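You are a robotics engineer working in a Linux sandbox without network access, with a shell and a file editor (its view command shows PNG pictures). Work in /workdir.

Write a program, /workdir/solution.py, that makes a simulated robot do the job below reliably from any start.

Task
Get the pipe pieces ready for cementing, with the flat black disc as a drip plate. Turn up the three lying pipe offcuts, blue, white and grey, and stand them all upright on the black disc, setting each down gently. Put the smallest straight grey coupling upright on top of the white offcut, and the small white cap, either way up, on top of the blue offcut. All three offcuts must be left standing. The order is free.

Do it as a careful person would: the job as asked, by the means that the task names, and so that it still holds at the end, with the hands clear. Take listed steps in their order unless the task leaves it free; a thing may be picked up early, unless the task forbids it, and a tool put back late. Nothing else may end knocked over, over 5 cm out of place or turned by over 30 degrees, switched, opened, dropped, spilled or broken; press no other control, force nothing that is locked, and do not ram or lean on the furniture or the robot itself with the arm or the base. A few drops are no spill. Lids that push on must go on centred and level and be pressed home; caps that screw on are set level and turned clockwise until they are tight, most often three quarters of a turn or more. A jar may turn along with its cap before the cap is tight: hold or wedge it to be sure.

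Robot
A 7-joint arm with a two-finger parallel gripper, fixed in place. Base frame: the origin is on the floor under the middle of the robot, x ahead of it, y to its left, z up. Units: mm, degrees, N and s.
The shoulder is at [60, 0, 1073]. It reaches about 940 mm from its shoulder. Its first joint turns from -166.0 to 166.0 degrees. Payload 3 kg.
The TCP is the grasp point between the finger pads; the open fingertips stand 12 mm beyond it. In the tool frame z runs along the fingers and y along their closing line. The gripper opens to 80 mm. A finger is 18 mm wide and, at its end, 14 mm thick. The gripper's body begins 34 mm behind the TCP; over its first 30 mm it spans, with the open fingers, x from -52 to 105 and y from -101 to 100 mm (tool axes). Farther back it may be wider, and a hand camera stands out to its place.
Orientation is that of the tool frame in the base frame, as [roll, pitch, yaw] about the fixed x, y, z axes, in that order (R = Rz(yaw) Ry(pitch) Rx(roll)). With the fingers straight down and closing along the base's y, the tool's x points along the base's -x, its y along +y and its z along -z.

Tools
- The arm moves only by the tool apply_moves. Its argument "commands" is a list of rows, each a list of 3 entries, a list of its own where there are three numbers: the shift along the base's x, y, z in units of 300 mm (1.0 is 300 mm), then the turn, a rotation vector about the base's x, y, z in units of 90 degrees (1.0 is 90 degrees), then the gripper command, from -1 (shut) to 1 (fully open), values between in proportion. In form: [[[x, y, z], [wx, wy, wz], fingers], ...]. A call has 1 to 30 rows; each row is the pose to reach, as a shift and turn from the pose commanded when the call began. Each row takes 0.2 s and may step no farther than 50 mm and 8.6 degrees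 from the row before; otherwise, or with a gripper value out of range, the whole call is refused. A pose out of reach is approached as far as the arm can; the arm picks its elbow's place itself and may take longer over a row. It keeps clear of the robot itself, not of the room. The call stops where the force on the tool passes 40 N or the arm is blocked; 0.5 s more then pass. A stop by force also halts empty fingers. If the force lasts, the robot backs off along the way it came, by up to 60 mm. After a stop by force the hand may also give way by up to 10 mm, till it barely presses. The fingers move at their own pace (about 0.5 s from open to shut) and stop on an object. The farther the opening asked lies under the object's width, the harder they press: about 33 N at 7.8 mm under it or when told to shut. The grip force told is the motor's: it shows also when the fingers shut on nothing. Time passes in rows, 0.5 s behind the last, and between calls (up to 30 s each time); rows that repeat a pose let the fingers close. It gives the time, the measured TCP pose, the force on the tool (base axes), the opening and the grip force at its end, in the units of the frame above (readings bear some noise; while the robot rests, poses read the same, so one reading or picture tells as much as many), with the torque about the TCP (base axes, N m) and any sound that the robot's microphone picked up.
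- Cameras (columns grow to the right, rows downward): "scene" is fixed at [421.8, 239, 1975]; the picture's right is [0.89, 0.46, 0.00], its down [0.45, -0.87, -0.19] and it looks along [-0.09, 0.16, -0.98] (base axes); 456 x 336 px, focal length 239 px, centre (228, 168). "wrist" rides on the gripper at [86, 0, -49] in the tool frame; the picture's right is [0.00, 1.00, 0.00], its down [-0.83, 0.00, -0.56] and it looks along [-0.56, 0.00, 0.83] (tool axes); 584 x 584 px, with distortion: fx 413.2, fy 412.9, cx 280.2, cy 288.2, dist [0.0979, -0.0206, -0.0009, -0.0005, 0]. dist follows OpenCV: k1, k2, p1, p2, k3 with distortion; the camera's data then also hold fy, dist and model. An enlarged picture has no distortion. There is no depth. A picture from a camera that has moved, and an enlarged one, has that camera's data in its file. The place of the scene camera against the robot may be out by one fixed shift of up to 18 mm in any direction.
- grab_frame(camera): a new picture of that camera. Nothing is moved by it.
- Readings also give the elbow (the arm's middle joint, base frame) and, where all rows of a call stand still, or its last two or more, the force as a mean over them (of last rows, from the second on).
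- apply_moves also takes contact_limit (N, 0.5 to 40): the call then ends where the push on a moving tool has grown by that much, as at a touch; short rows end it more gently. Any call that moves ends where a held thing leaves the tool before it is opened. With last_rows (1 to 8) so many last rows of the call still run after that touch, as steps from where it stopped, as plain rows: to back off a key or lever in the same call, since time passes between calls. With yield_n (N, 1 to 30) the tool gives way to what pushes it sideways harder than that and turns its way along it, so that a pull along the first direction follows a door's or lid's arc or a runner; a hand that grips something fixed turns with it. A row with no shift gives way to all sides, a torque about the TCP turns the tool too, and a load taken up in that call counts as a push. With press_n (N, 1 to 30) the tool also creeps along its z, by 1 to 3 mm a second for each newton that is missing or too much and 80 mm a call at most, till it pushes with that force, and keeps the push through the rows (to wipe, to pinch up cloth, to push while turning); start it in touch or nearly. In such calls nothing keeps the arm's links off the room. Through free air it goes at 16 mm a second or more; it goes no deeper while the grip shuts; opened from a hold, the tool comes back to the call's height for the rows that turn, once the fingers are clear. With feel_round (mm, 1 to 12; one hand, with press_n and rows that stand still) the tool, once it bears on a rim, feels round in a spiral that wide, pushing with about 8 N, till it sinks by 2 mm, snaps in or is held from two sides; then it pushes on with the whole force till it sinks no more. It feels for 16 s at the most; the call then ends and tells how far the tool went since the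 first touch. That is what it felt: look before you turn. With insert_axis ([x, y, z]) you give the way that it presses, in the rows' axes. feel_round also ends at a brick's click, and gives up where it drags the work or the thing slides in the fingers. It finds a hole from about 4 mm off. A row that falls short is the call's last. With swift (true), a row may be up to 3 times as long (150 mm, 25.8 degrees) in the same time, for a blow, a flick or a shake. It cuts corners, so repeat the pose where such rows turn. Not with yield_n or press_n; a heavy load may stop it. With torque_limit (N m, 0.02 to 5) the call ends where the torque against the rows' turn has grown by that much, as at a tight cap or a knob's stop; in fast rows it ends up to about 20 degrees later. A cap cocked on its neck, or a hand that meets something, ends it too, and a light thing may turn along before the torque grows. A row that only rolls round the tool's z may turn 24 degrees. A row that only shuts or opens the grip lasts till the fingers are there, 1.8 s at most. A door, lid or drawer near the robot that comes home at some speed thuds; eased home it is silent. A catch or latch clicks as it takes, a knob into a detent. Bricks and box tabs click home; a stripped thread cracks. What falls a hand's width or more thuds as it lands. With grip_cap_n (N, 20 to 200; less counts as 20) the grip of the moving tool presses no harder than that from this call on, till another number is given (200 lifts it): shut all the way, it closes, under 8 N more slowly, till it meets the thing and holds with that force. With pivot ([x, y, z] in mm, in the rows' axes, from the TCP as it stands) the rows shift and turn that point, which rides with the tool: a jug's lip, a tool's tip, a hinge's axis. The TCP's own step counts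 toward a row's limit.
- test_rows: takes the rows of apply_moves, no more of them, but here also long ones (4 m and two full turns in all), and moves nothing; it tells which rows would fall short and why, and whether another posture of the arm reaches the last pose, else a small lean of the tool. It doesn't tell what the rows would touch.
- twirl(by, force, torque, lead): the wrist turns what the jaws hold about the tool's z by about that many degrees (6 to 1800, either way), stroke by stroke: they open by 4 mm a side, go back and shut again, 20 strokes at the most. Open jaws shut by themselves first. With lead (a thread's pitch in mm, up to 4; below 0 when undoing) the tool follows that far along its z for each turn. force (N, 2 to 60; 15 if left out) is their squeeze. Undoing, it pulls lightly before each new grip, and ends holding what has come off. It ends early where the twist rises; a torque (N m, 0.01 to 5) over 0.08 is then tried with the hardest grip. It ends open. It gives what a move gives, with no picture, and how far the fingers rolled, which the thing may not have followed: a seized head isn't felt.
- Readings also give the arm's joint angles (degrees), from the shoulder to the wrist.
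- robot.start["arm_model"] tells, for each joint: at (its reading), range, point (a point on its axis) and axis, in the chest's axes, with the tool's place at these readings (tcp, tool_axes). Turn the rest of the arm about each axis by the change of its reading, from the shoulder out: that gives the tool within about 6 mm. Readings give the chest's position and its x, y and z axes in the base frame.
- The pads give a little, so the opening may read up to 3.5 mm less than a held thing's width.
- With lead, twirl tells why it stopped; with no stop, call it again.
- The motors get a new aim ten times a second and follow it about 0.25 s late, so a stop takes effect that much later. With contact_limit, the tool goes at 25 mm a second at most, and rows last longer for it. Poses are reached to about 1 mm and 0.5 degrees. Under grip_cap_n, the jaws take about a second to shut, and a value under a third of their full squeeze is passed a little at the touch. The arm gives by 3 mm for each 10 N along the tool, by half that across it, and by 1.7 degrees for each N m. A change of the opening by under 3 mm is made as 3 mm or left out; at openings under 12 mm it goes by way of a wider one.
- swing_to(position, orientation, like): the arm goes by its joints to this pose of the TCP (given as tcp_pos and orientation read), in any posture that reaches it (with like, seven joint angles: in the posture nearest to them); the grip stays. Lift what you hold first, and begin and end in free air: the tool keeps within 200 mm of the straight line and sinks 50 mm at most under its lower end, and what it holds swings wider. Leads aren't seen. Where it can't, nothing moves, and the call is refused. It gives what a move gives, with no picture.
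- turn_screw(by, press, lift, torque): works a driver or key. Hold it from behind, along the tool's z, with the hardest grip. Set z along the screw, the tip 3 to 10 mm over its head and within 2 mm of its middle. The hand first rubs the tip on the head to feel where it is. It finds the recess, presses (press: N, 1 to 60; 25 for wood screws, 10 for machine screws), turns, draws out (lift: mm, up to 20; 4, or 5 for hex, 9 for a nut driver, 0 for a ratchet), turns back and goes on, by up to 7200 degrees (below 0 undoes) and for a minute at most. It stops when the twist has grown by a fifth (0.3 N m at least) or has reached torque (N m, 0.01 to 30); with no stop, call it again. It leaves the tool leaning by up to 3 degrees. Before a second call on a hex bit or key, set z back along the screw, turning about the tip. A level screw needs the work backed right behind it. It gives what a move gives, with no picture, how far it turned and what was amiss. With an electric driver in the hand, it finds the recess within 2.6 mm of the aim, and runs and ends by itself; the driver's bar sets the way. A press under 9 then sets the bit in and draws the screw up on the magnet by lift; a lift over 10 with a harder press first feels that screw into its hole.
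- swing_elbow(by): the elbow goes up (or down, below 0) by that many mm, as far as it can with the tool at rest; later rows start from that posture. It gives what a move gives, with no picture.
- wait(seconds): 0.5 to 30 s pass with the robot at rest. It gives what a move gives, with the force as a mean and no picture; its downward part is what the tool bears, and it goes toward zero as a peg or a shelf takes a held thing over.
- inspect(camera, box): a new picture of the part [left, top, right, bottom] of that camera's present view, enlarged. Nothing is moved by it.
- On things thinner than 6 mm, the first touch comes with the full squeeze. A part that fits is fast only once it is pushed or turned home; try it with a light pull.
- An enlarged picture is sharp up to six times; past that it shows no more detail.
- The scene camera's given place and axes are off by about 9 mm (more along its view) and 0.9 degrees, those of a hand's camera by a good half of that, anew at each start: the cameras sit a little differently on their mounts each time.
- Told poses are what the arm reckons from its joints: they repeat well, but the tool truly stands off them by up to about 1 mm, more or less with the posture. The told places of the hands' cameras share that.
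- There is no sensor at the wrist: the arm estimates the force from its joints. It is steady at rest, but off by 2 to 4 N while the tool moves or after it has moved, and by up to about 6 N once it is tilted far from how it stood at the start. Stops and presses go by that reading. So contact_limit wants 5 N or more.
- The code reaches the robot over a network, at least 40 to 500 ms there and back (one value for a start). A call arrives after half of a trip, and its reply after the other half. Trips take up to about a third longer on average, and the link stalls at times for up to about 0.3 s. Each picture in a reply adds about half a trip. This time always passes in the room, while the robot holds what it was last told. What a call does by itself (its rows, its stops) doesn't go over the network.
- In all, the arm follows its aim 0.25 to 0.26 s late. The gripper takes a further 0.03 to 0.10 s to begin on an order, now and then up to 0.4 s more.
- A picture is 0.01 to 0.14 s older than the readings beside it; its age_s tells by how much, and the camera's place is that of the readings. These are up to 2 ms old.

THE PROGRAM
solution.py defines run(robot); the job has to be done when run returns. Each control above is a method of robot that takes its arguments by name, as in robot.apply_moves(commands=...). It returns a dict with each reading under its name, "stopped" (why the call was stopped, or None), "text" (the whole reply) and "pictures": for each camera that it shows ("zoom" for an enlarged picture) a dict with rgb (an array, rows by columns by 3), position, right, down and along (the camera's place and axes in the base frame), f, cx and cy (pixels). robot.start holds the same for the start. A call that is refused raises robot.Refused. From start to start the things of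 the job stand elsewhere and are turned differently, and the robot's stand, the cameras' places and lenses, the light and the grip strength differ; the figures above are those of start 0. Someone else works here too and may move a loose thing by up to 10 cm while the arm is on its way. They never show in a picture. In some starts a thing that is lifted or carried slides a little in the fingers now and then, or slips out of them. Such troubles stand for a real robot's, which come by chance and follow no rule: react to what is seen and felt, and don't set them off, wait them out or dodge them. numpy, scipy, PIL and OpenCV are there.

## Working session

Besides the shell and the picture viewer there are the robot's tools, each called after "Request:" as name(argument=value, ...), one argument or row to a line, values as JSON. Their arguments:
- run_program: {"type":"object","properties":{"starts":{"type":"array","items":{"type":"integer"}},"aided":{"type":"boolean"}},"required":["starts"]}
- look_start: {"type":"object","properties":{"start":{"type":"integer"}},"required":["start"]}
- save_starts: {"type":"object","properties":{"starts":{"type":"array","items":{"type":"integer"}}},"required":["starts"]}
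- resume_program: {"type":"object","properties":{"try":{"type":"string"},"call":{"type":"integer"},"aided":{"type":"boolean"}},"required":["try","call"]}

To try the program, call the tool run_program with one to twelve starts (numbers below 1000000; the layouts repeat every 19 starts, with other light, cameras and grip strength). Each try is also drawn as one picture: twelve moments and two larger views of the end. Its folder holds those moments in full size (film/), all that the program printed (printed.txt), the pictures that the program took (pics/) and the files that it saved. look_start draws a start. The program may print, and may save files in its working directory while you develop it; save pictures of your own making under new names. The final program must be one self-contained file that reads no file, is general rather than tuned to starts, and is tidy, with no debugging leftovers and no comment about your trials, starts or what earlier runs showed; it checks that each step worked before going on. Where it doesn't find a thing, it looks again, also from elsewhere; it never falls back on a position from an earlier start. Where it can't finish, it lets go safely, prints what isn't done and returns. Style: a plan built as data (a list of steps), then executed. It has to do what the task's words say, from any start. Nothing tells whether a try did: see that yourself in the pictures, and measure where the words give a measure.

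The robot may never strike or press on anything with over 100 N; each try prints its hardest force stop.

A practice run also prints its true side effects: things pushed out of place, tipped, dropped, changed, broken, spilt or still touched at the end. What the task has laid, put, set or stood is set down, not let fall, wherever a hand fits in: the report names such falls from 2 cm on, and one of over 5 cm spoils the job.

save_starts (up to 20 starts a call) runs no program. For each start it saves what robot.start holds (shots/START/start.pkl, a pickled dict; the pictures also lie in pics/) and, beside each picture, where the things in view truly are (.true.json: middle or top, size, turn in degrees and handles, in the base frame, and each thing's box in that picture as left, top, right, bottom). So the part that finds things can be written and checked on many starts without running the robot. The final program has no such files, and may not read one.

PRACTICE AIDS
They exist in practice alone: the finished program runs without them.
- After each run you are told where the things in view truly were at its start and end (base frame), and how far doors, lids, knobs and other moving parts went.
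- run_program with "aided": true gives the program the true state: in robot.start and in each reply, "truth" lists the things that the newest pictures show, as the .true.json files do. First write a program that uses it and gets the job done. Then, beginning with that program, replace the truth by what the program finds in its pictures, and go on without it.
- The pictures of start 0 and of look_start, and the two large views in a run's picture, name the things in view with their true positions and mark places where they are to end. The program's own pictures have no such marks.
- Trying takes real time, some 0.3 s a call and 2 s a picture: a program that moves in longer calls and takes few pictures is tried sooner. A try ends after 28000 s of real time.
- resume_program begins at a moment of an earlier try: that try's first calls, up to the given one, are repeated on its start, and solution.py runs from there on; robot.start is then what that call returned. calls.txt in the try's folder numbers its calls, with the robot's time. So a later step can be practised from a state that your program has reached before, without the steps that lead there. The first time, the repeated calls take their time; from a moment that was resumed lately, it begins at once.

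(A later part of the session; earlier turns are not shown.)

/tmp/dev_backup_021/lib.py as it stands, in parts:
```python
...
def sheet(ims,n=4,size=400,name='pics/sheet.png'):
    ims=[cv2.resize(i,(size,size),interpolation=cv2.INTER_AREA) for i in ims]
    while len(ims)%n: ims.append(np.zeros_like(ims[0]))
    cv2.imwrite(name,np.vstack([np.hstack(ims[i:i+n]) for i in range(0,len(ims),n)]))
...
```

Request:
run_program(
  starts=[300,301,302,303,304,305,306,307,308,309],
)

```text
start 300: the program ran to its end; ended at 610 s after 457 calls; force stops 0; side effects: coupling tipped; picture: runs/021_start300/film.png
truly, at the start (base frame, mm): pipe offcut middle [560.0, -160.0, 875.0], turned -90.0 degrees; reactor disc middle [818.0, -453.0, 863.0], turned 117.0 degrees; pipe coupling middle [631.0, 301.0, 884.0], turned 179.0 degrees; pipe offcut middle [570.0, -330.0, 875.0], turned -90.0 degrees; pipe offcut middle [545.0, -500.0, 875.0], turned -90.0 degrees; end cap middle [650.0, -327.0, 868.0], turned -34.0 degrees
truly, at the end (base frame, mm): pipe offcut middle [818.0, -408.0, 917.0], turned -46.0 degrees; reactor disc middle [818.0, -453.0, 863.0], turned 117.0 degrees; pipe coupling middle [819.0, -410.0, 987.0], turned -144.0 degrees; pipe offcut middle [844.0, -467.0, 907.0], turned 59.0 degrees; pipe offcut middle [778.0, -472.0, 932.0], turned -15.0 degrees; end cap middle [779.0, -471.0, 1005.0], turned -39.0 degrees; thread tape middle [925.0, -370.0, 1212.0], turned -64.0 degrees; small parts bin middle [925.0, -370.0, 1230.0], turned -180.0 degrees; flare nut middle [925.0, -260.0, 1214.0], turned 56.0 degrees; small parts bin middle [925.0, -260.0, 1230.0], turned -180.0 degrees; cable gland middle [925.0, -150.0,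 1219.0], turned 123.0 degrees; small parts bin middle [925.0, -150.0, 1230.0], turned -180.0 degrees
Trying again: the arm fell short of a pose.
Trying again: the white offcut is no longer in the fingers.
Trying again: the white offcut is no longer in the fingers.
Trying again: the blue offcut is no longer in the fingers.
Trying again: the smallest coupling is no longer in the fingers.

start 301: the program ran to its end; ended at 360 s after 234 calls; force stops 0; side effects: none; picture: runs/021_start301/film.png
truly, at the start (base frame, mm): pipe offcut middle [438.0, 212.0, 875.0], turned -45.0 degrees; reactor disc middle [719.0, 296.0, 863.0], turned -94.0 degrees; pipe coupling middle [163.0, 588.0, 884.0], turned -136.0 degrees; pipe offcut middle [566.0, 99.0, 875.0], turned -45.0 degrees; pipe offcut middle [668.0, -39.0, 875.0], turned -45.0 degrees; end cap middle [544.0, -30.0, 868.0], turned 58.0 degrees; small parts bin middle [534.0, 633.0, 1200.0], turned -135.0 degrees; thread tape middle [534.0, 633.0, 1182.0], turned 169.0 degrees; parts tray middle [283.0, 523.0, 915.0], turned -132.0 degrees; pipe elbow middle [382.0, 517.0, 883.0], turned -122.0 degrees; pipe coupling middle [220.0, 545.0, 892.0], turned -131.0 degrees; small parts bin middle [456.0, 711.0, 1200.0], turned -135.0 degrees; flare nut middle [456.0, 711.0, 1184.0], turned -155.0 degrees; pipe elbow middle [318.0, 584.0, 880.0], turned -138.0 degrees; small parts bin middle [689.0, 477.0, 1230.0], turned -135.0 degrees; pipe coupling middle [129.0, 540.0, 887.0], turned -121.0 degrees
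truly, at the end (base frame, mm): pipe offcut middle [684.0, 323.0, 917.0], turned -62.0 degrees; reactor disc middle [719.0, 296.0, 863.0], turned -94.0 degrees; pipe coupling middle [686.0, 321.0, 987.0], turned -18.0 degrees; pipe offcut middle [746.0, 312.0, 907.0], turned -66.0 degrees; pipe offcut middle [714.0, 252.0, 932.0], turned -69.0 degrees; end cap middle [714.0, 254.0, 1005.0], turned -113.0 degrees; small parts bin middle [767.0, 400.0, 1230.0], turned -135.0 degrees; small parts bin middle [845.0, 322.0, 1230.0], turned -135.0 degrees; small parts bin middle [689.0, 477.0, 1230.0], turned -135.0 degrees; thread tape middle [534.0, 633.0, 1182.0], turned 169.0 degrees; small parts bin middle [534.0, 633.0, 1200.0], turned -135.0 degrees
Trying again: the fingers did not close on the smallest coupling.

start 302: the program ran to its end; ended at 315 s after 213 calls; force stops 0; side effects: none; picture: runs/021_start302/film.png
truly, at the start (base frame, mm): pipe offcut middle [509.0, 283.0, 875.0], turned -45.0 degrees; reactor disc middle [768.0, 301.0, 863.0], turned -21.0 degrees; pipe coupling middle [233.0, 659.0, 884.0], turned -136.0 degrees; pipe offcut middle [636.0, 170.0, 875.0], turned -45.0 degrees; pipe offcut middle [739.0, 32.0, 875.0], turned -45.0 degrees; end cap middle [589.0, 374.0, 868.0], turned -50.0 degrees
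truly, at the end (base frame, mm): pipe offcut middle [732.0, 329.0, 917.0], turned -64.0 degrees; reactor disc middle [768.0, 301.0, 863.0], turned -21.0 degrees; pipe coupling middle [733.0, 329.0, 987.0], turned 126.0 degrees; pipe offcut middle [799.0, 313.0, 907.0], turned -68.0 degrees; pipe offcut middle [763.0, 257.0, 932.0], turned -160.0 degrees; end cap middle [764.0, 257.0, 1005.0], turned -162.0 degrees; thread tape middle [916.0, 393.0, 1212.0], turned -19.0 degrees; small parts bin middle [916.0, 393.0, 1230.0], turned -135.0 degrees; flare nut middle [838.0, 470.0, 1214.0], turned 101.0 degrees; small parts bin middle [838.0, 470.0, 1230.0], turned -135.0 degrees; cable gland middle [760.0, 548.0, 1219.0], turned 168.0 degrees; small parts bin middle [760.0, 548.0, 1230.0], turned -135.0 degrees

start 303: the program ran to its end; ended at 355 s after 219 calls; force stops 0; side effects: none; picture: runs/021_start303/film.png
truly, at the start (base frame, mm): pipe offcut middle [403.0, 248.0, 875.0], turned -45.0 degrees; reactor disc middle [675.0, 359.0, 863.0], turned 12.0 degrees; pipe coupling middle [127.0, 623.0, 884.0], turned -136.0 degrees; pipe offcut middle [530.0, 134.0, 875.0], turned -45.0 degrees; pipe offcut middle [633.0, -3.0, 875.0], turned -45.0 degrees; end cap middle [626.0, 109.0, 868.0], turned 128.0 degrees
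truly, at the end (base frame, mm): pipe offcut middle [636.0, 381.0, 917.0], turned -57.0 degrees; reactor disc middle [675.0, 359.0, 863.0], turned 12.0 degrees; pipe coupling middle [636.0, 380.0, 987.0], turned 107.0 degrees; pipe offcut middle [700.0, 374.0, 907.0], turned -60.0 degrees; pipe offcut middle [676.0, 315.0, 932.0], turned -63.0 degrees; end cap middle [676.0, 316.0, 1005.0], turned -51.0 degrees; flare nut middle [732.0, 435.0, 1214.0], turned 101.0 degrees; small parts bin middle [732.0, 435.0, 1230.0], turned -135.0 degrees; thread tape middle [810.0, 357.0, 1212.0], turned -19.0 degrees; small parts bin middle [810.0, 357.0, 1230.0], turned -135.0 degrees; cable gland middle [654.0, 513.0, 1219.0], turned 168.0 degrees; small parts bin middle [654.0, 513.0, 1230.0], turned -135.0 degrees; thread tape middle [498.0, 668.0, 1182.0], turned 169.0 degrees; small parts bin middle [498.0, 668.0, 1200.0], turned -135.0 degrees

start 304: the program ran to its end; ended at 325 s after 213 calls; force stops 0; side effects: none; picture: runs/021_start304/film.png
truly, at the start (base frame, mm): pipe offcut middle [474.0, 318.0, 875.0], turned -45.0 degrees; reactor disc middle [699.0, 397.0, 863.0], turned 31.0 degrees; pipe coupling middle [198.0, 694.0, 884.0], turned -136.0 degrees; pipe offcut middle [601.0, 205.0, 875.0], turned -45.0 degrees; pipe offcut middle [704.0, 67.0, 875.0], turned -45.0 degrees; end cap middle [650.0, 91.0, 868.0], turned 6.0 degrees; pipe coupling middle [164.0, 646.0, 887.0], turned -121.0 degrees; pipe coupling middle [255.0, 651.0, 892.0], turned -131.0 degrees; parts tray middle [318.0, 629.0, 915.0], turned -132.0 degrees
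truly, at the end (base frame, mm): pipe offcut middle [660.0, 417.0, 917.0], turned -55.0 degrees; reactor disc middle [699.0, 397.0, 863.0], turned 31.0 degrees; pipe coupling middle [661.0, 417.0, 987.0], turned 105.0 degrees; pipe offcut middle [724.0, 411.0, 907.0], turned -58.0 degrees; pipe offcut middle [699.0, 352.0, 932.0], turned 28.0 degrees; end cap middle [699.0, 354.0, 1005.0], turned -169.0 degrees; flare nut middle [802.0, 506.0, 1214.0], turned 101.0 degrees; small parts bin middle [802.0, 506.0, 1230.0], turned -135.0 degrees; thread tape middle [880.0, 428.0, 1212.0], turned -19.0 degrees; small parts bin middle [880.0, 428.0, 1230.0], turned -135.0 degrees; small parts bin middle [725.0, 584.0, 1230.0], turned -135.0 degrees

start 305: the program ran to its end; ended at 560 s after 393 calls; force stops 0; side effects: none; picture: runs/021_start305/film.png
truly, at the start (base frame, mm): pipe offcut middle [438.0, 354.0, 875.0], turned -45.0 degrees; reactor disc middle [617.0, 482.0, 863.0], turned 40.0 degrees; pipe coupling middle [163.0, 729.0, 884.0], turned -136.0 degrees; pipe offcut middle [566.0, 240.0, 875.0], turned -45.0 degrees; pipe offcut middle [668.0, 103.0, 875.0], turned -45.0 degrees; end cap middle [518.0, 403.0, 868.0], turned -21.0 degrees; parts tray middle [283.0, 665.0, 915.0], turned -132.0 degrees; pipe coupling middle [220.0, 686.0, 892.0], turned -131.0 degrees; pipe coupling middle [129.0, 681.0, 887.0], turned -121.0 degrees; pipe elbow middle [382.0, 659.0, 883.0], turned -122.0 degrees
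truly, at the end (base frame, mm): pipe offcut middle [575.0, 497.0, 917.0], turned -32.0 degrees; reactor disc middle [617.0, 482.0, 863.0], turned 40.0 degrees; pipe coupling middle [577.0, 496.0, 987.0], turned 156.0 degrees; pipe offcut middle [638.0, 499.0, 907.0], turned -52.0 degrees; pipe offcut middle [625.0, 438.0, 932.0], turned 146.0 degrees; end cap middle [590.0, 253.0, 868.0], turned -30.0 degrees; cable gland middle [689.0, 619.0, 1219.0], turned 168.0 degrees; small parts bin middle [689.0, 619.0, 1230.0], turned -135.0 degrees; flare nut middle [767.0, 541.0, 1214.0], turned 101.0 degrees; small parts bin middle [767.0, 541.0, 1230.0], turned -135.0 degrees; small parts bin middle [845.0, 463.0, 1230.0], turned -135.0 degrees; thread tape middle [534.0, 774.0, 1182.0], turned 169.0 degrees; small parts bin middle [534.0, 774.0, 1200.0], turned -135.0 degrees; pipe elbow middle [382.0, 659.0, 883.0], turned -122.0 degrees; parts tray middle [283.0, 665.0, 915.0], turned -132.0 degrees; small parts bin middle [456.0, 852.0, 1200.0], turned -135.0 degrees
Trying again: the grey offcut is no longer in the fingers.
Trying again: the blue offcut has moved.
Trying again: the arm fell short of a pose.
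Trying again: the arm fell short of a pose.
Trying again: the arm fell short of a pose.
Trying again: the arm fell short of a pose.
Trying again: the arm fell short of a pose.
Trying again: the arm fell short of a pose.
Trying again: the arm fell short of a pose.
Trying again: the arm fell short of a pose.
Trying again: the arm fell short of a pose.
Trying again: the arm fell short of a pose.
Trying again: the arm fell short of a pose.
Trying again: the arm fell short of a pose.
Trying again: the white cap had to be put down askew.
Not done: the white cap is not seen standing on the blue offcut.

start 306: the program ran to its end; ended at 356 s after 234 calls; force stops 0; side effects: none; picture: runs/021_start306/film.png
truly, at the start (base frame, mm): pipe offcut middle [510.0, -110.0, 875.0], turned -90.0 degrees; reactor disc middle [844.0, -178.0, 863.0], turned -145.0 degrees; pipe coupling middle [581.0, 351.0, 884.0], turned 179.0 degrees; pipe offcut middle [520.0, -280.0, 875.0], turned -90.0 degrees; pipe offcut middle [495.0, -450.0, 875.0], turned -90.0 degrees; end cap middle [436.0, -166.0, 868.0], turned -4.0 degrees
truly, at the end (base frame, mm): pipe offcut middle [832.0, -135.0, 917.0], turned -100.0 degrees; reactor disc middle [844.0, -178.0, 863.0], turned -145.0 degrees; pipe coupling middle [832.0, -136.0, 987.0], turned 54.0 degrees; pipe offcut middle [873.0, -185.0, 907.0], turned -103.0 degrees; pipe offcut middle [813.0, -210.0, 932.0], turned -106.0 degrees; end cap middle [814.0, -209.0, 1005.0], turned 169.0 degrees; flare nut middle [875.0, -210.0, 1214.0], turned 56.0 degrees; small parts bin middle [875.0, -210.0, 1230.0], turned -180.0 degrees; cable gland middle [875.0, -100.0, 1219.0], turned 123.0 degrees; small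 parts bin middle [875.0, -100.0, 1230.0], turned -180.0 degrees; thread tape middle [875.0, 120.0, 1182.0], turned 124.0 degrees; small parts bin middle [875.0, 120.0, 1200.0], turned -180.0 degrees; pipe elbow middle [686.0, 145.0, 883.0], turned -167.0 degrees; flare nut middle [875.0, 230.0, 1184.0], turned 160.0 degrees; small parts bin middle [875.0, 230.0, 1200.0], turned -180.0 degrees

start 307: the program ran to its end; ended at 451 s after 270 calls; force stops 0; side effects: none; picture: runs/021_start307/film.png
truly, at the start (base frame, mm): pipe offcut middle [438.0, 283.0, 875.0], turned -45.0 degrees; reactor disc middle [893.0, 218.0, 863.0], turned -66.0 degrees; pipe coupling middle [163.0, 659.0, 884.0], turned -136.0 degrees; pipe offcut middle [566.0, 170.0, 875.0], turned -45.0 degrees; pipe offcut middle [668.0, 32.0, 875.0], turned -45.0 degrees; end cap middle [480.0, 207.0, 868.0], turned -140.0 degrees
truly, at the end (base frame, mm): pipe offcut middle [863.0, 250.0, 917.0], turned 107.0 degrees; reactor disc middle [893.0, 218.0, 863.0], turned -66.0 degrees; pipe coupling middle [864.0, 250.0, 987.0], turned 72.0 degrees; pipe offcut middle [922.0, 225.0, 907.0], turned -76.0 degrees; pipe offcut middle [881.0, 177.0, 932.0], turned -79.0 degrees; end cap middle [882.0, 179.0, 1005.0], turned 11.0 degrees; thread tape middle [845.0, 392.0, 1212.0], turned -19.0 degrees; small parts bin middle [845.0, 392.0, 1230.0], turned -135.0 degrees; flare nut middle [767.0, 470.0, 1214.0], turned 101.0 degrees; small parts bin middle [767.0, 470.0, 1230.0], turned -135.0 degrees; cable gland middle [689.0, 548.0, 1219.0], turned 168.0 degrees; small parts bin middle [689.0, 548.0, 1230.0], turned -135.0 degrees
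Trying again: the white offcut is no longer in the fingers.
Trying again: the smallest coupling has moved.

start 308: the program ran to its end; ended at 309 s after 212 calls; force stops 0; side effects: none; picture: runs/021_start308/film.png
truly, at the start (base frame, mm): pipe offcut middle [403.0, 318.0, 875.0], turned -45.0 degrees; reactor disc middle [677.0, 484.0, 863.0], turned -59.0 degrees; pipe coupling middle [127.0, 694.0, 884.0], turned -136.0 degrees; pipe offcut middle [530.0, 205.0, 875.0], turned -45.0 degrees; pipe offcut middle [633.0, 67.0, 875.0], turned -45.0 degrees; end cap middle [598.0, 112.0, 868.0], turned 135.0 degrees; parts tray middle [247.0, 629.0, 915.0], turned -132.0 degrees; pipe coupling middle [185.0, 651.0, 892.0], turned -131.0 degrees; pipe coupling middle [94.0, 646.0, 887.0], turned -121.0 degrees; pipe elbow middle [347.0, 623.0, 883.0], turned -122.0 degrees
truly, at the end (base frame, mm): pipe offcut middle [637.0, 502.0, 917.0], turned -49.0 degrees; reactor disc middle [677.0, 484.0, 863.0], turned -59.0 degrees; pipe coupling middle [638.0, 501.0, 987.0], turned 98.0 degrees; pipe offcut middle [699.0, 508.0, 907.0], turned -37.0 degrees; pipe offcut middle [683.0, 440.0, 932.0], turned -55.0 degrees; end cap middle [682.0, 441.0, 1005.0], turned -37.0 degrees; flare nut middle [732.0, 506.0, 1214.0], turned 101.0 degrees; small parts bin middle [732.0, 506.0, 1230.0], turned -135.0 degrees; cable gland middle [654.0, 583.0, 1219.0], turned 168.0 degrees; small parts bin middle [654.0, 583.0, 1230.0], turned -135.0 degrees; thread tape middle [810.0, 428.0, 1212.0], turned -19.0 degrees; small parts bin middle [810.0, 428.0, 1230.0], turned -135.0 degrees; thread tape middle [498.0, 739.0, 1182.0], turned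 169.0 degrees; small parts bin middle [498.0, 739.0, 1200.0], turned -135.0 degrees

start 309: the program ran to its end; ended at 719 s after 417 calls; force stops 0; side effects: coupling tipped; picture: runs/021_start309/film.png
truly, at the start (base frame, mm): pipe offcut middle [438.0, 283.0, 875.0], turned -45.0 degrees; reactor disc middle [767.0, 320.0, 863.0], turned 17.0 degrees; pipe coupling middle [163.0, 659.0, 884.0], turned -136.0 degrees; pipe offcut middle [566.0, 170.0, 875.0], turned -45.0 degrees; pipe offcut middle [668.0, 32.0, 875.0], turned -45.0 degrees; end cap middle [608.0, 101.0, 868.0], turned 81.0 degrees; pipe coupling middle [129.0, 610.0, 887.0], turned -121.0 degrees; pipe coupling middle [220.0, 615.0, 892.0], turned -131.0 degrees; parts tray middle [283.0, 594.0, 915.0], turned -132.0 degrees; pipe elbow middle [382.0, 588.0, 883.0], turned -122.0 degrees; pipe elbow middle [318.0, 655.0, 880.0], turned -138.0 degrees
truly, at the end (base frame, mm): pipe offcut middle [731.0, 346.0, 917.0], turned -63.0 degrees; reactor disc middle [767.0, 320.0, 863.0], turned 17.0 degrees; pipe coupling middle [731.0, 345.0, 987.0], turned -63.0 degrees; pipe offcut middle [793.0, 331.0, 907.0], turned -66.0 degrees; pipe offcut middle [763.0, 275.0, 932.0], turned -68.0 degrees; end cap middle [763.0, 277.0, 1005.0], turned -103.0 degrees; thread tape middle [845.0, 393.0, 1212.0], turned -19.0 degrees; small parts bin middle [845.0, 393.0, 1230.0], turned -135.0 degrees; flare nut middle [767.0, 470.0, 1214.0], turned 101.0 degrees; small parts bin middle [767.0, 470.0, 1230.0], turned -135.0 degrees; cable gland middle [689.0, 548.0, 1219.0], turned 168.0 degrees; small parts bin middle [689.0, 548.0, 1230.0], turned -135.0 degrees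; thread tape middle [534.0, 704.0, 1182.0], turned 169.0 degrees; small parts bin middle [534.0, 704.0, 1200.0], turned -135.0 degrees
Trying again: the white offcut is no longer in the fingers.
Trying again: the blue offcut is no longer in the fingers.
Trying again: the smallest coupling has moved.
Trying again: the smallest coupling is no longer in the fingers.
```

View /workdir/runs/021_start300/film.png

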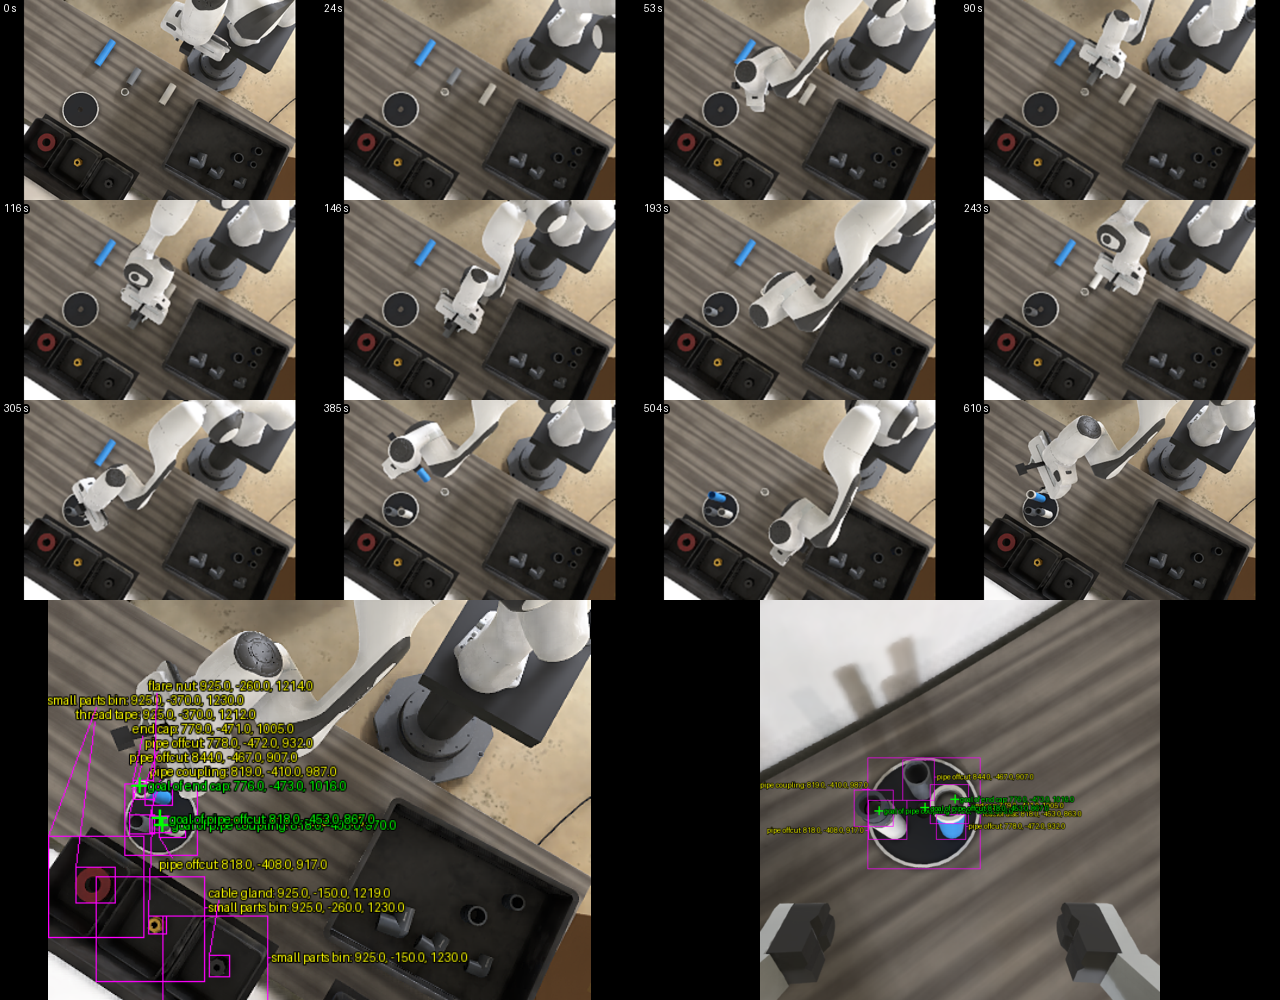

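```bash
cd /workdir; ls runs/021_start300 runs/021_start300/pics | head -30; ls runs/021_start300/pics | wc -l; head -c 2500 runs/021_start305/calls.txt; cat runs/021_start305/printed.txt
```

```text
runs/021_start300:
calls.txt
film
film.png
pics
printed.txt
solution.py

runs/021_start300/pics:
000_scene.json
000_scene.png
000_wrist.json
000_wrist.png
004_wrist.json
004_wrist.png
009_wrist.json
009_wrist.png
014_wrist.json
014_wrist.png
019_wrist.json
019_wrist.png
025_wrist.json
025_wrist.png
030_wrist.json
030_wrist.png
034_wrist.json
034_wrist.png
041_wrist.json
041_wrist.png
046_wrist.json
144
1 1.1 s test_rows
2 5.3 s apply_moves
3 6.6 s wait
4 6.8 s grab_frame
5 7.4 s test_rows
6 11.0 s apply_moves
7 12.2 s wait
8 12.5 s grab_frame
9 13.1 s test_rows
10 15.8 s apply_moves
11 17.1 s wait
12 17.4 s grab_frame
13 17.9 s test_rows
14 20.2 s apply_moves
15 21.5 s wait
16 21.8 s grab_frame
17 29.3 s test_rows
18 32.6 s apply_moves
19 33.9 s wait
20 34.2 s grab_frame
21 34.9 s test_rows
22 37.3 s apply_moves
23 38.6 s wait
24 38.9 s grab_frame
25 39.6 s test_rows
26 42.0 s apply_moves
27 43.3 s wait
28 43.6 s grab_frame
29 44.3 s test_rows
30 45.7 s apply_moves
31 49.1 s apply_moves
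32 52.5 s apply_moves
33 53.9 s apply_moves
34 55.2 s wait
35 55.4 s grab_frame
36 56.1 s test_rows
37 59.9 s apply_moves
38 61.2 s wait
39 61.5 s grab_frame
40 82.7 s test_rows
41 85.1 s apply_moves
42 86.4 s wait
43 86.6 s grab_frame
44 89.0 s apply_moves
45 89.4 s test_rows
46 92.9 s apply_moves
47 96.5 s apply_moves
48 97.8 s wait
49 98.1 s grab_frame
50 99.9 s apply_moves
51 102.7 s apply_moves
52 104.1 s apply_moves
53 105.8 s apply_moves
54 107.0 s wait
55 107.3 s grab_frame
56 108.4 s test_rows
57 110.0 s apply_moves
58 111.0 s test_rows
59 112.9 s apply_moves
60 114.5 s apply_moves
61 115.8 s wait
62 116.0 s grab_frame
63 118.2 s apply_moves
64 118.5 s test_rows
65 119.9 s apply_moves
66 121.3 s apply_moves
67 123.2 s apply_moves
68 124.6 s apply_moves
69 126.0 s apply_moves
70 127.3 s wait
71 127.6 s grab_frame
72 129.4 s apply_moves
73 132.2 s apply_moves
74 133.6 s apply_moves
75 135.2 s apply_moves
76 136.5 s wait
77 136.8 s grab_frame
78 138.2 s test_rows
79 140.2 s apply_moves
80 143.0 s apply_moves
81 147.9 s apply_moves
82 149.9 s apply_moves
83 151.1 s wait
84 151.4 s grab_frame
85 153.9 s apply_moves
86 155.2 s wait
87 155.5 s grab_frame
88 157.3 s apply_moves
89 161.0 s apply_moves
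90 162.4 s apply_moves
91 164.2 s apply_moves
92 165.4 s wait
93 165.7 s grab_frame
94 166.7 s test_rows
95 169.3 s apply_moves
96 170.7 s apply_moves
97 171.9 s wait
98 172.2 s grab_frame
99 173.4 s test_rows
100 175.8 s apply_moves
101 177.1 s wait
102 177.3 s grab_frame
103 179.3 s apply_moves
104 179.6 s test_rows
105 181.5 s apply_moves
106 182.8 s wait
107 183.1 s grab_frame
108 184.9 s apply_moves
109 187.7 s apply_moves
110 189.1 s apply_moves
111 190.7 s apply_moves
112 192.0 s wait
113 192.3 s grab_frame
114 193.2 s test_rows
115 195.2 s apply_moves
116 200.6 s apply_moves
117 202.2 s swing_elbow
118 203.6 s apply_moves
119 204.9 s wait
120 205.2 s grab_frame
121 2Trying again: the grey offcut is no longer in the fingers.
Trying again: the blue offcut has moved.
Trying again: the arm fell short of a pose.
Trying again: the arm fell short of a pose.
Trying again: the arm fell short of a pose.
Trying again: the arm fell short of a pose.
Trying again: the arm fell short of a pose.
Trying again: the arm fell short of a pose.
Trying again: the arm fell short of a pose.
Trying again: the arm fell short of a pose.
Trying again: the arm fell short of a pose.
Trying again: the arm fell short of a pose.
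Trying again: the arm fell short of a pose.
Trying again: the arm fell short of a pose.
Trying again: the white cap had to be put down askew.
Not done: the white cap is not seen standing on the blue offcut.
```

```bash
cd /workdir; cat > dev/sheet2.py <<'EOF'
import sys,glob,os,numpy as np
from PIL import Image,ImageDraw
run=sys.argv[1]; lo,hi=int(sys.argv[2]),int(sys.argv[3]); size=int(sys.argv[4]) if len(sys.argv)>4 else 292
fs=[f for f in sorted(glob.glob(f'/workdir/runs/{run}/pics/*_wrist.png')) if lo<=int(os.path.basename(f)[:3])<=hi]
n=max(1,1460//size); rows=(len(fs)+n-1)//n
S=Image.new('RGB',(n*size,rows*size))
for i,f in enumerate(fs):
    im=Image.open(f).convert('RGB').resize((size,size),Image.LANCZOS); ImageDraw.Draw(im).text((4,4),os.path.basename(f)[:3],fill=(255,255,0))
    S.paste(im,((i%n)*size,(i//n)*size))
S.save('/workdir/pics/sheet.png')
EOF
ls runs/021_start300/pics/*wrist.png | xargs -n1 basename | cut -c1-3 | tr '\n' ' '; cat runs/021_start300/pics/004_wrist.json; python dev/sheet2.py 021_start300 320 460
```

```text
000 004 009 014 019 025 030 034 041 046 051 057 066 072 136 139 147 154 159 167 177 181 189 194 199 204 211 220 224 233 239 253 257 265 270 277 285 289 295 300 305 315 321 328 336 343 351 354 360 367 373 380 391 396 402 412 422 426 430 440 447 456 461 467 473 478 484 489 492 498 503 {"position": [509.2, -408.1, 1243.4], "right": [0.0662, 0.9978, 0.0026], "down": [0.9113, -0.0615, 0.4072], "along": [0.4065, -0.0245, -0.9134], "f": 413.2, "cx": 280.2, "cy": 288.2, "fy": 412.9, "dist": [0.0979, -0.0206, -0.0009, -0.0005, 0], "model": "radial", "age_s": 0.039}
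```

View /workdir/pics/sheet.png

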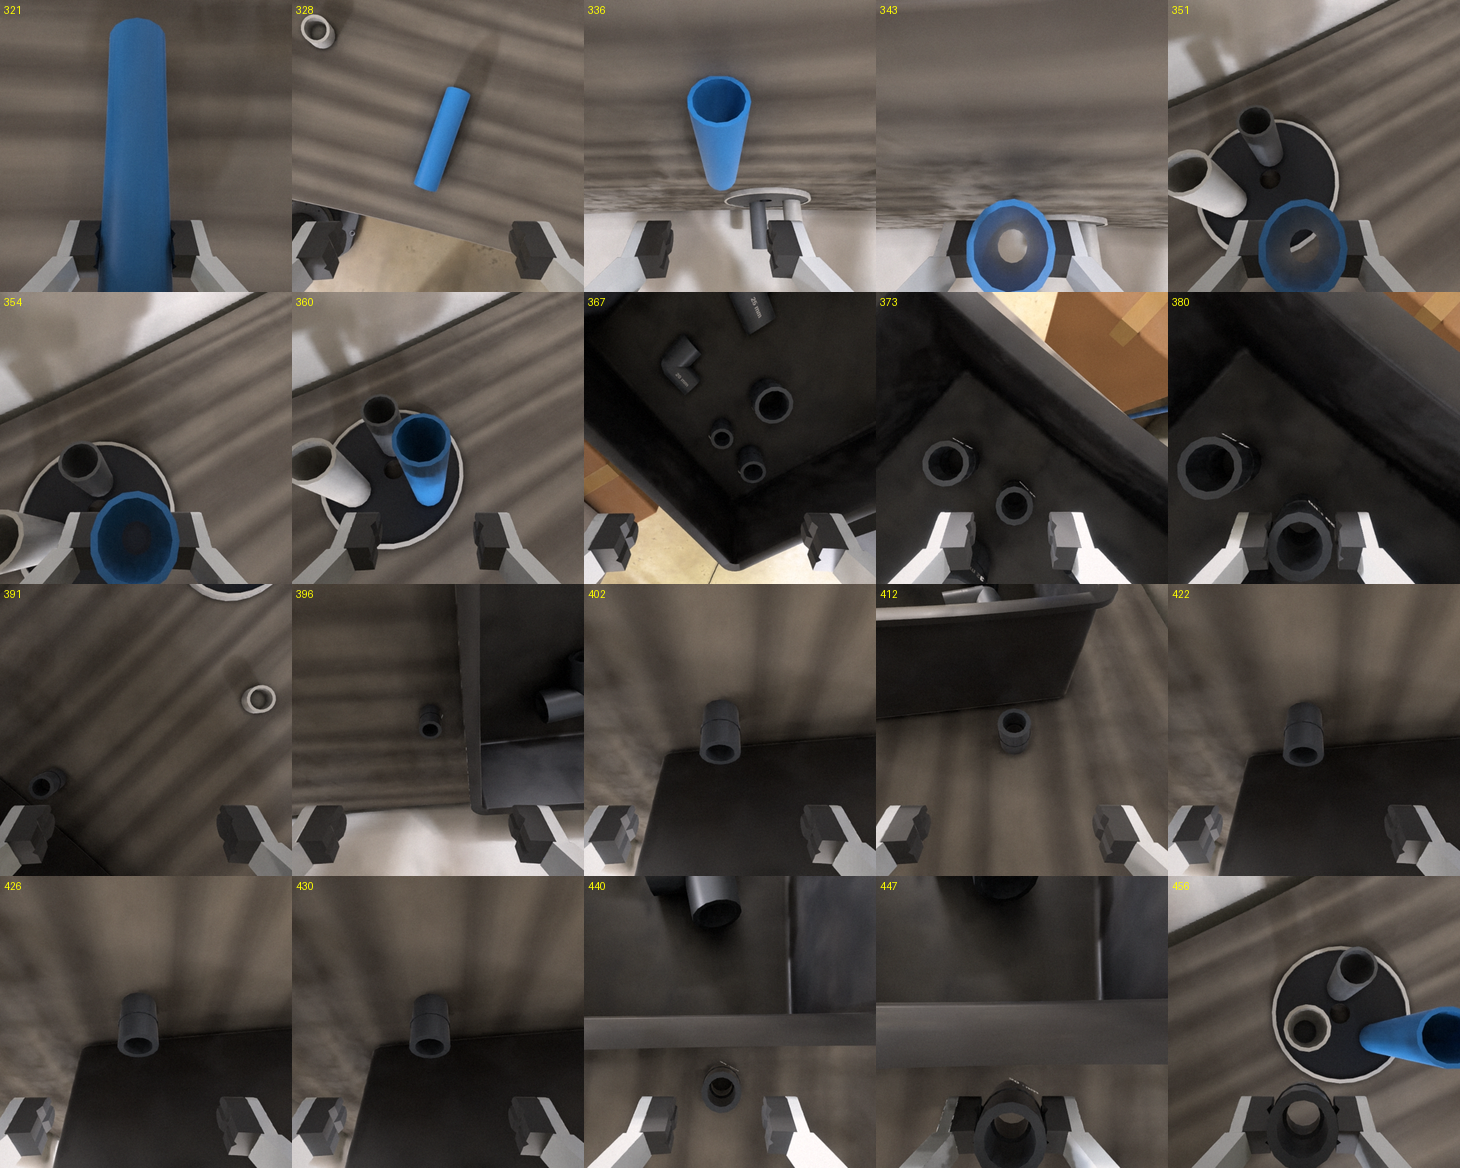

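```bash
cd /workdir; ls runs/021_start309/pics/*wrist.png | xargs -n1 basename | cut -c1-3 | tr '\n' ' '; python dev/sheet2.py 021_start309 300 460
```

```text
000 006 011 016 021 027 032 036 043 049 054 062 069 077 081 088 094 100 107 116 122 132 141 150 153 160 165 170 175 186 191 196 203 209 213 219 226 234 239 243 247 253 261 268 271 278 283 288 296 304 313 317 322 329 335 338 345 350 357 365 374 382 387 393 400 405 408 414 420 424 428 437 447 456 465 
```

View /workdir/pics/sheet.png

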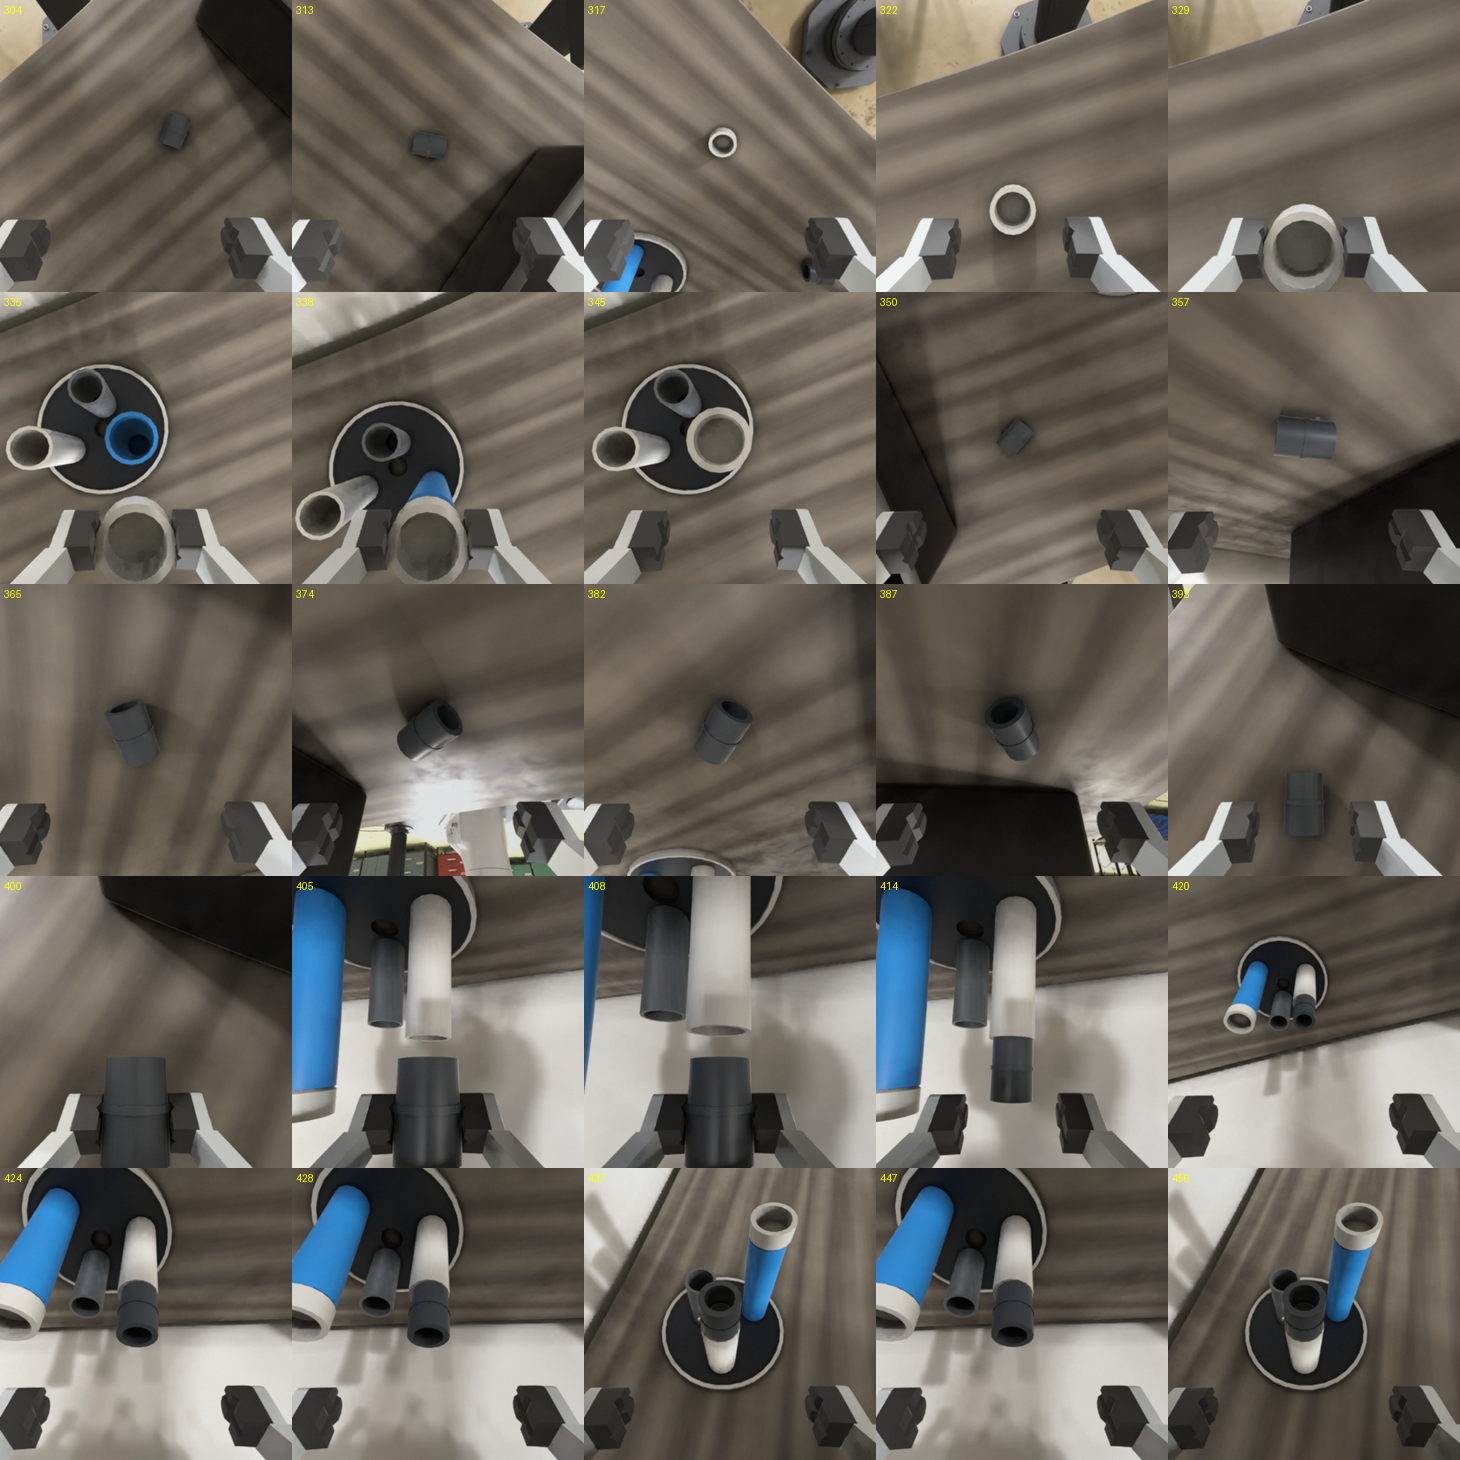

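```bash
cd /workdir; ls runs/021_start305/pics/*wrist.png | xargs -n1 basename | cut -c1-3 | tr '\n' ' '; python dev/sheet2.py 021_start305 270 460; tail -n +240 runs/021_start305/calls.txt | awk '{printf "%s:%s:%s ",$1,$2,substr($4,1,5)}'; for f in runs/021_start305/pics/3*_wrist.json; do echo $f; cut -c1-160 $f; echo; done
```

```text
000 005 010 015 019 024 029 034 043 048 053 061 068 077 087 095 103 106 113 119 124 129 136 144 147 154 161 165 170 176 182 186 192 198 208 211 218 226 231 238 243 246 253 258 267 273 279 283 287 291 295 300 304 308 312 316 321 325 329 333 337 342 346 350 354 358 362 367 371 375 435 240:388.0:apply 241:389.1:swing 242:390.3:wait 243:390.6:grab_ 244:392.7:apply 245:394.1:apply 246:395.3:wait 247:395.6:grab_ 248:396.4:test_ 249:397.8:apply 250:399.1:wait 251:399.3:grab_ 252:401.4:apply 253:402.8:apply 254:404.0:wait 255:404.3:grab_ 256:405.1:test_ 257:406.4:apply 258:407.7:wait 259:408.0:grab_ 260:410.0:apply 261:411.4:apply 262:412.7:wait 263:413.0:grab_ 264:413.8:test_ 265:415.1:apply 266:416.4:wait 267:416.7:grab_ 268:418.8:apply 269:420.1:apply 270:421.4:wait 271:421.7:grab_ 272:422.4:test_ 273:423.8:apply 274:425.1:wait 275:425.4:grab_ 276:427.4:apply 277:428.8:apply 278:430.1:wait 279:430.3:grab_ 280:431.1:test_ 281:432.5:apply 282:433.7:wait 283:434.0:grab_ 284:436.0:apply 285:437.4:apply 286:438.7:wait 287:438.9:grab_ 288:439.7:test_ 289:441.1:apply 290:442.4:wait 291:442.6:grab_ 292:444.7:apply 293:446.1:apply 294:447.4:wait 295:447.6:grab_ 296:448.3:test_ 297:449.7:apply 298:451.0:wait 299:451.2:grab_ 300:453.4:apply 301:454.8:apply 302:456.0:wait 303:456.3:grab_ 304:457.0:test_ 305:458.4:apply 306:459.7:wait 307:460.0:grab_ 308:462.0:apply 309:463.4:apply 310:464.7:wait 311:465.0:grab_ 312:465.7:test_ 313:467.1:apply 314:468.4:wait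 315:468.6:grab_ 316:470.7:apply 317:472.1:apply 318:473.3:wait 319:473.6:grab_ 320:474.4:test_ 321:475.7:apply 322:477.0:wait 323:477.3:grab_ 324:479.4:apply 325:480.7:apply 326:482.0:wait 327:482.3:grab_ 328:483.0:test_ 329:484.4:apply 330:485.7:wait 331:486.0:grab_ 332:488.0:apply 333:489.4:apply 334:490.7:wait 335:491.0:grab_ 336:492.4:test_ 337:492.8:test_ 338:493.1:test_ 339:493.4:test_ 340:493.8:test_ 341:494.2:test_ 342:494.5:test_ 343:494.8:test_ 344:495.8:test_ 345:496.1:test_ 346:496.5:test_ 347:496.9:test_ 348:497.3:test_ 349:497.6:test_ 350:497.9:test_ 351:498.3:test_ 352:498.7:test_ 353:499.1:test_ 354:499.4:test_ 355:499.7:test_ 356:500.1:test_ 357:500.5:test_ 358:500.8:test_ 359:501.2:test_ 360:502.5:test_ 361:502.8:test_ 362:503.2:test_ 363:503.7:test_ 364:504.1:test_ 365:504.4:test_ 366:504.8:test_ 367:505.1:test_ 368:508.2:test_ 369:509.0:test_ 370:510.8:test_ 371:513.4:test_ 372:515.8:test_ 373:517.0:test_ 374:519.0:apply 375:521.6:apply 376:522.8:swing 377:525.4:apply 378:526.8:apply 379:531.8:apply 380:536.7:apply 381:540.0:apply 382:541.3:apply 383:543.1:apply 384:544.9:apply 385:548.5:test_ 386:549.9:apply 387:552.3:apply 388:553.4:swing 389:555.3:apply 390:556.9:apply 391:558.3:apply 392:559.6:wait 393:559.9:grab_ runs/021_start305/pics/300_wrist.json
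{"position": [631.7, 446.0, 1131.1], "right": [0.6165, -0.7873, -0.0033], "down": [-0.7847, -0.6141, -0.0855], "along": [0.0652, 0.0553, -0.9963], "f": 413.2, "

runs/021_start305/pics/304_wrist.json
{"position": [617.1, 435.5, 1122.3], "right": [0.6168, -0.7872, -0.0005], "down": [-0.7853, -0.6153, -0.0682], "along": [0.0535, 0.0424, -0.9977], "f": 413.2, "

runs/021_start305/pics/308_wrist.json
{"position": [631.0, 446.2, 1130.9], "right": [0.6163, -0.7875, -0.0033], "down": [-0.7848, -0.6137, -0.0858], "along": [0.0655, 0.0555, -0.9963], "f": 413.2, "

runs/021_start305/pics/312_wrist.json
{"position": [617.0, 435.7, 1123.1], "right": [0.6164, -0.7875, -0.0001], "down": [-0.7857, -0.615, -0.067], "along": [0.0526, 0.0414, -0.9977], "f": 413.2, "cx

runs/021_start305/pics/316_wrist.json
{"position": [632.3, 445.9, 1131.8], "right": [0.6109, -0.7918, -0.0006], "down": [-0.7889, -0.6085, -0.0854], "along": [0.0673, 0.0526, -0.9963], "f": 413.2, "

runs/021_start305/pics/321_wrist.json
{"position": [616.9, 436.0, 1122.1], "right": [0.6178, -0.7863, 0.0003], "down": [-0.7843, -0.6163, -0.0713], "along": [0.0562, 0.0438, -0.9974], "f": 413.2, "c

runs/021_start305/pics/325_wrist.json
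{"position": [631.4, 447.3, 1130.8], "right": [0.6103, -0.7922, 0.0012], "down": [-0.7895, -0.6083, -0.0814], "along": [0.0653, 0.0488, -0.9967], "f": 413.2, "c

runs/021_start305/pics/329_wrist.json
{"position": [617.3, 434.9, 1122.1], "right": [0.6156, -0.788, 0.0006], "down": [-0.786, -0.6141, -0.0705], "along": [0.056, 0.043, -0.9975], "f": 413.2, "cx": 

runs/021_start305/pics/333_wrist.json
{"position": [632.1, 446.7, 1131.5], "right": [0.6161, -0.7877, -0.0025], "down": [-0.7849, -0.6136, -0.0873], "along": [0.0672, 0.0557, -0.9962], "f": 413.2, "

runs/021_start305/pics/337_wrist.json
{"position": [617.2, 435.5, 1121.7], "right": [0.6166, -0.7873, -0.0005], "down": [-0.7855, -0.6152, -0.0679], "along": [0.0531, 0.0423, -0.9977], "f": 413.2, "

runs/021_start305/pics/342_wrist.json
{"position": [630.8, 446.9, 1131.5], "right": [0.6169, -0.7871, 0.0038], "down": [-0.7836, -0.6146, -0.0904], "along": [0.0735, 0.0529, -0.9959], "f": 413.2, "c

runs/021_start305/pics/346_wrist.json
{"position": [617.3, 435.7, 1122.6], "right": [0.6162, -0.7877, -0.0013], "down": [-0.786, -0.6148, -0.066], "along": [0.0512, 0.0417, -0.9978], "f": 413.2, "cx

runs/021_start305/pics/350_wrist.json
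{"position": [631.8, 445.9, 1130.6], "right": [0.6095, -0.7928, -0.0042], "down": [-0.7902, -0.6071, -0.0833], "along": [0.0635, 0.0541, -0.9965], "f": 413.2, "

runs/021_start305/pics/354_wrist.json
{"position": [616.5, 435.5, 1122.4], "right": [0.6163, -0.7875, 0.0061], "down": [-0.7854, -0.6152, -0.0686], "along": [0.0577, 0.0375, -0.9976], "f": 413.2, "c

runs/021_start305/pics/358_wrist.json
{"position": [632.1, 446.1, 1130.8], "right": [0.6165, -0.7874, -0.0035], "down": [-0.7849, -0.6142, -0.082], "along": [0.0623, 0.0533, -0.9966], "f": 413.2, "c

runs/021_start305/pics/362_wrist.json
{"position": [616.2, 435.8, 1122.3], "right": [0.6163, -0.7875, 0.0014], "down": [-0.7851, -0.6147, -0.0757], "along": [0.0605, 0.0456, -0.9971], "f": 413.2, "c

runs/021_start305/pics/367_wrist.json
{"position": [631.0, 447.0, 1131.4], "right": [0.6163, -0.7874, 0.0035], "down": [-0.7843, -0.6142, -0.0878], "along": [0.0714, 0.0513, -0.9961], "f": 413.2, "c

runs/021_start305/pics/371_wrist.json
{"position": [618.0, 435.0, 1122.2], "right": [0.6161, -0.7876, -0.0023], "down": [-0.7862, -0.6148, -0.0628], "along": [0.048, 0.0405, -0.998], "f": 413.2, "cx

runs/021_start305/pics/375_wrist.json
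{"position": [631.0, 446.9, 1131.3], "right": [0.6155, -0.7881, -0.0002], "down": [-0.7851, -0.6131, -0.0878], "along": [0.069, 0.0542, -0.9961], "f": 413.2, "c
```

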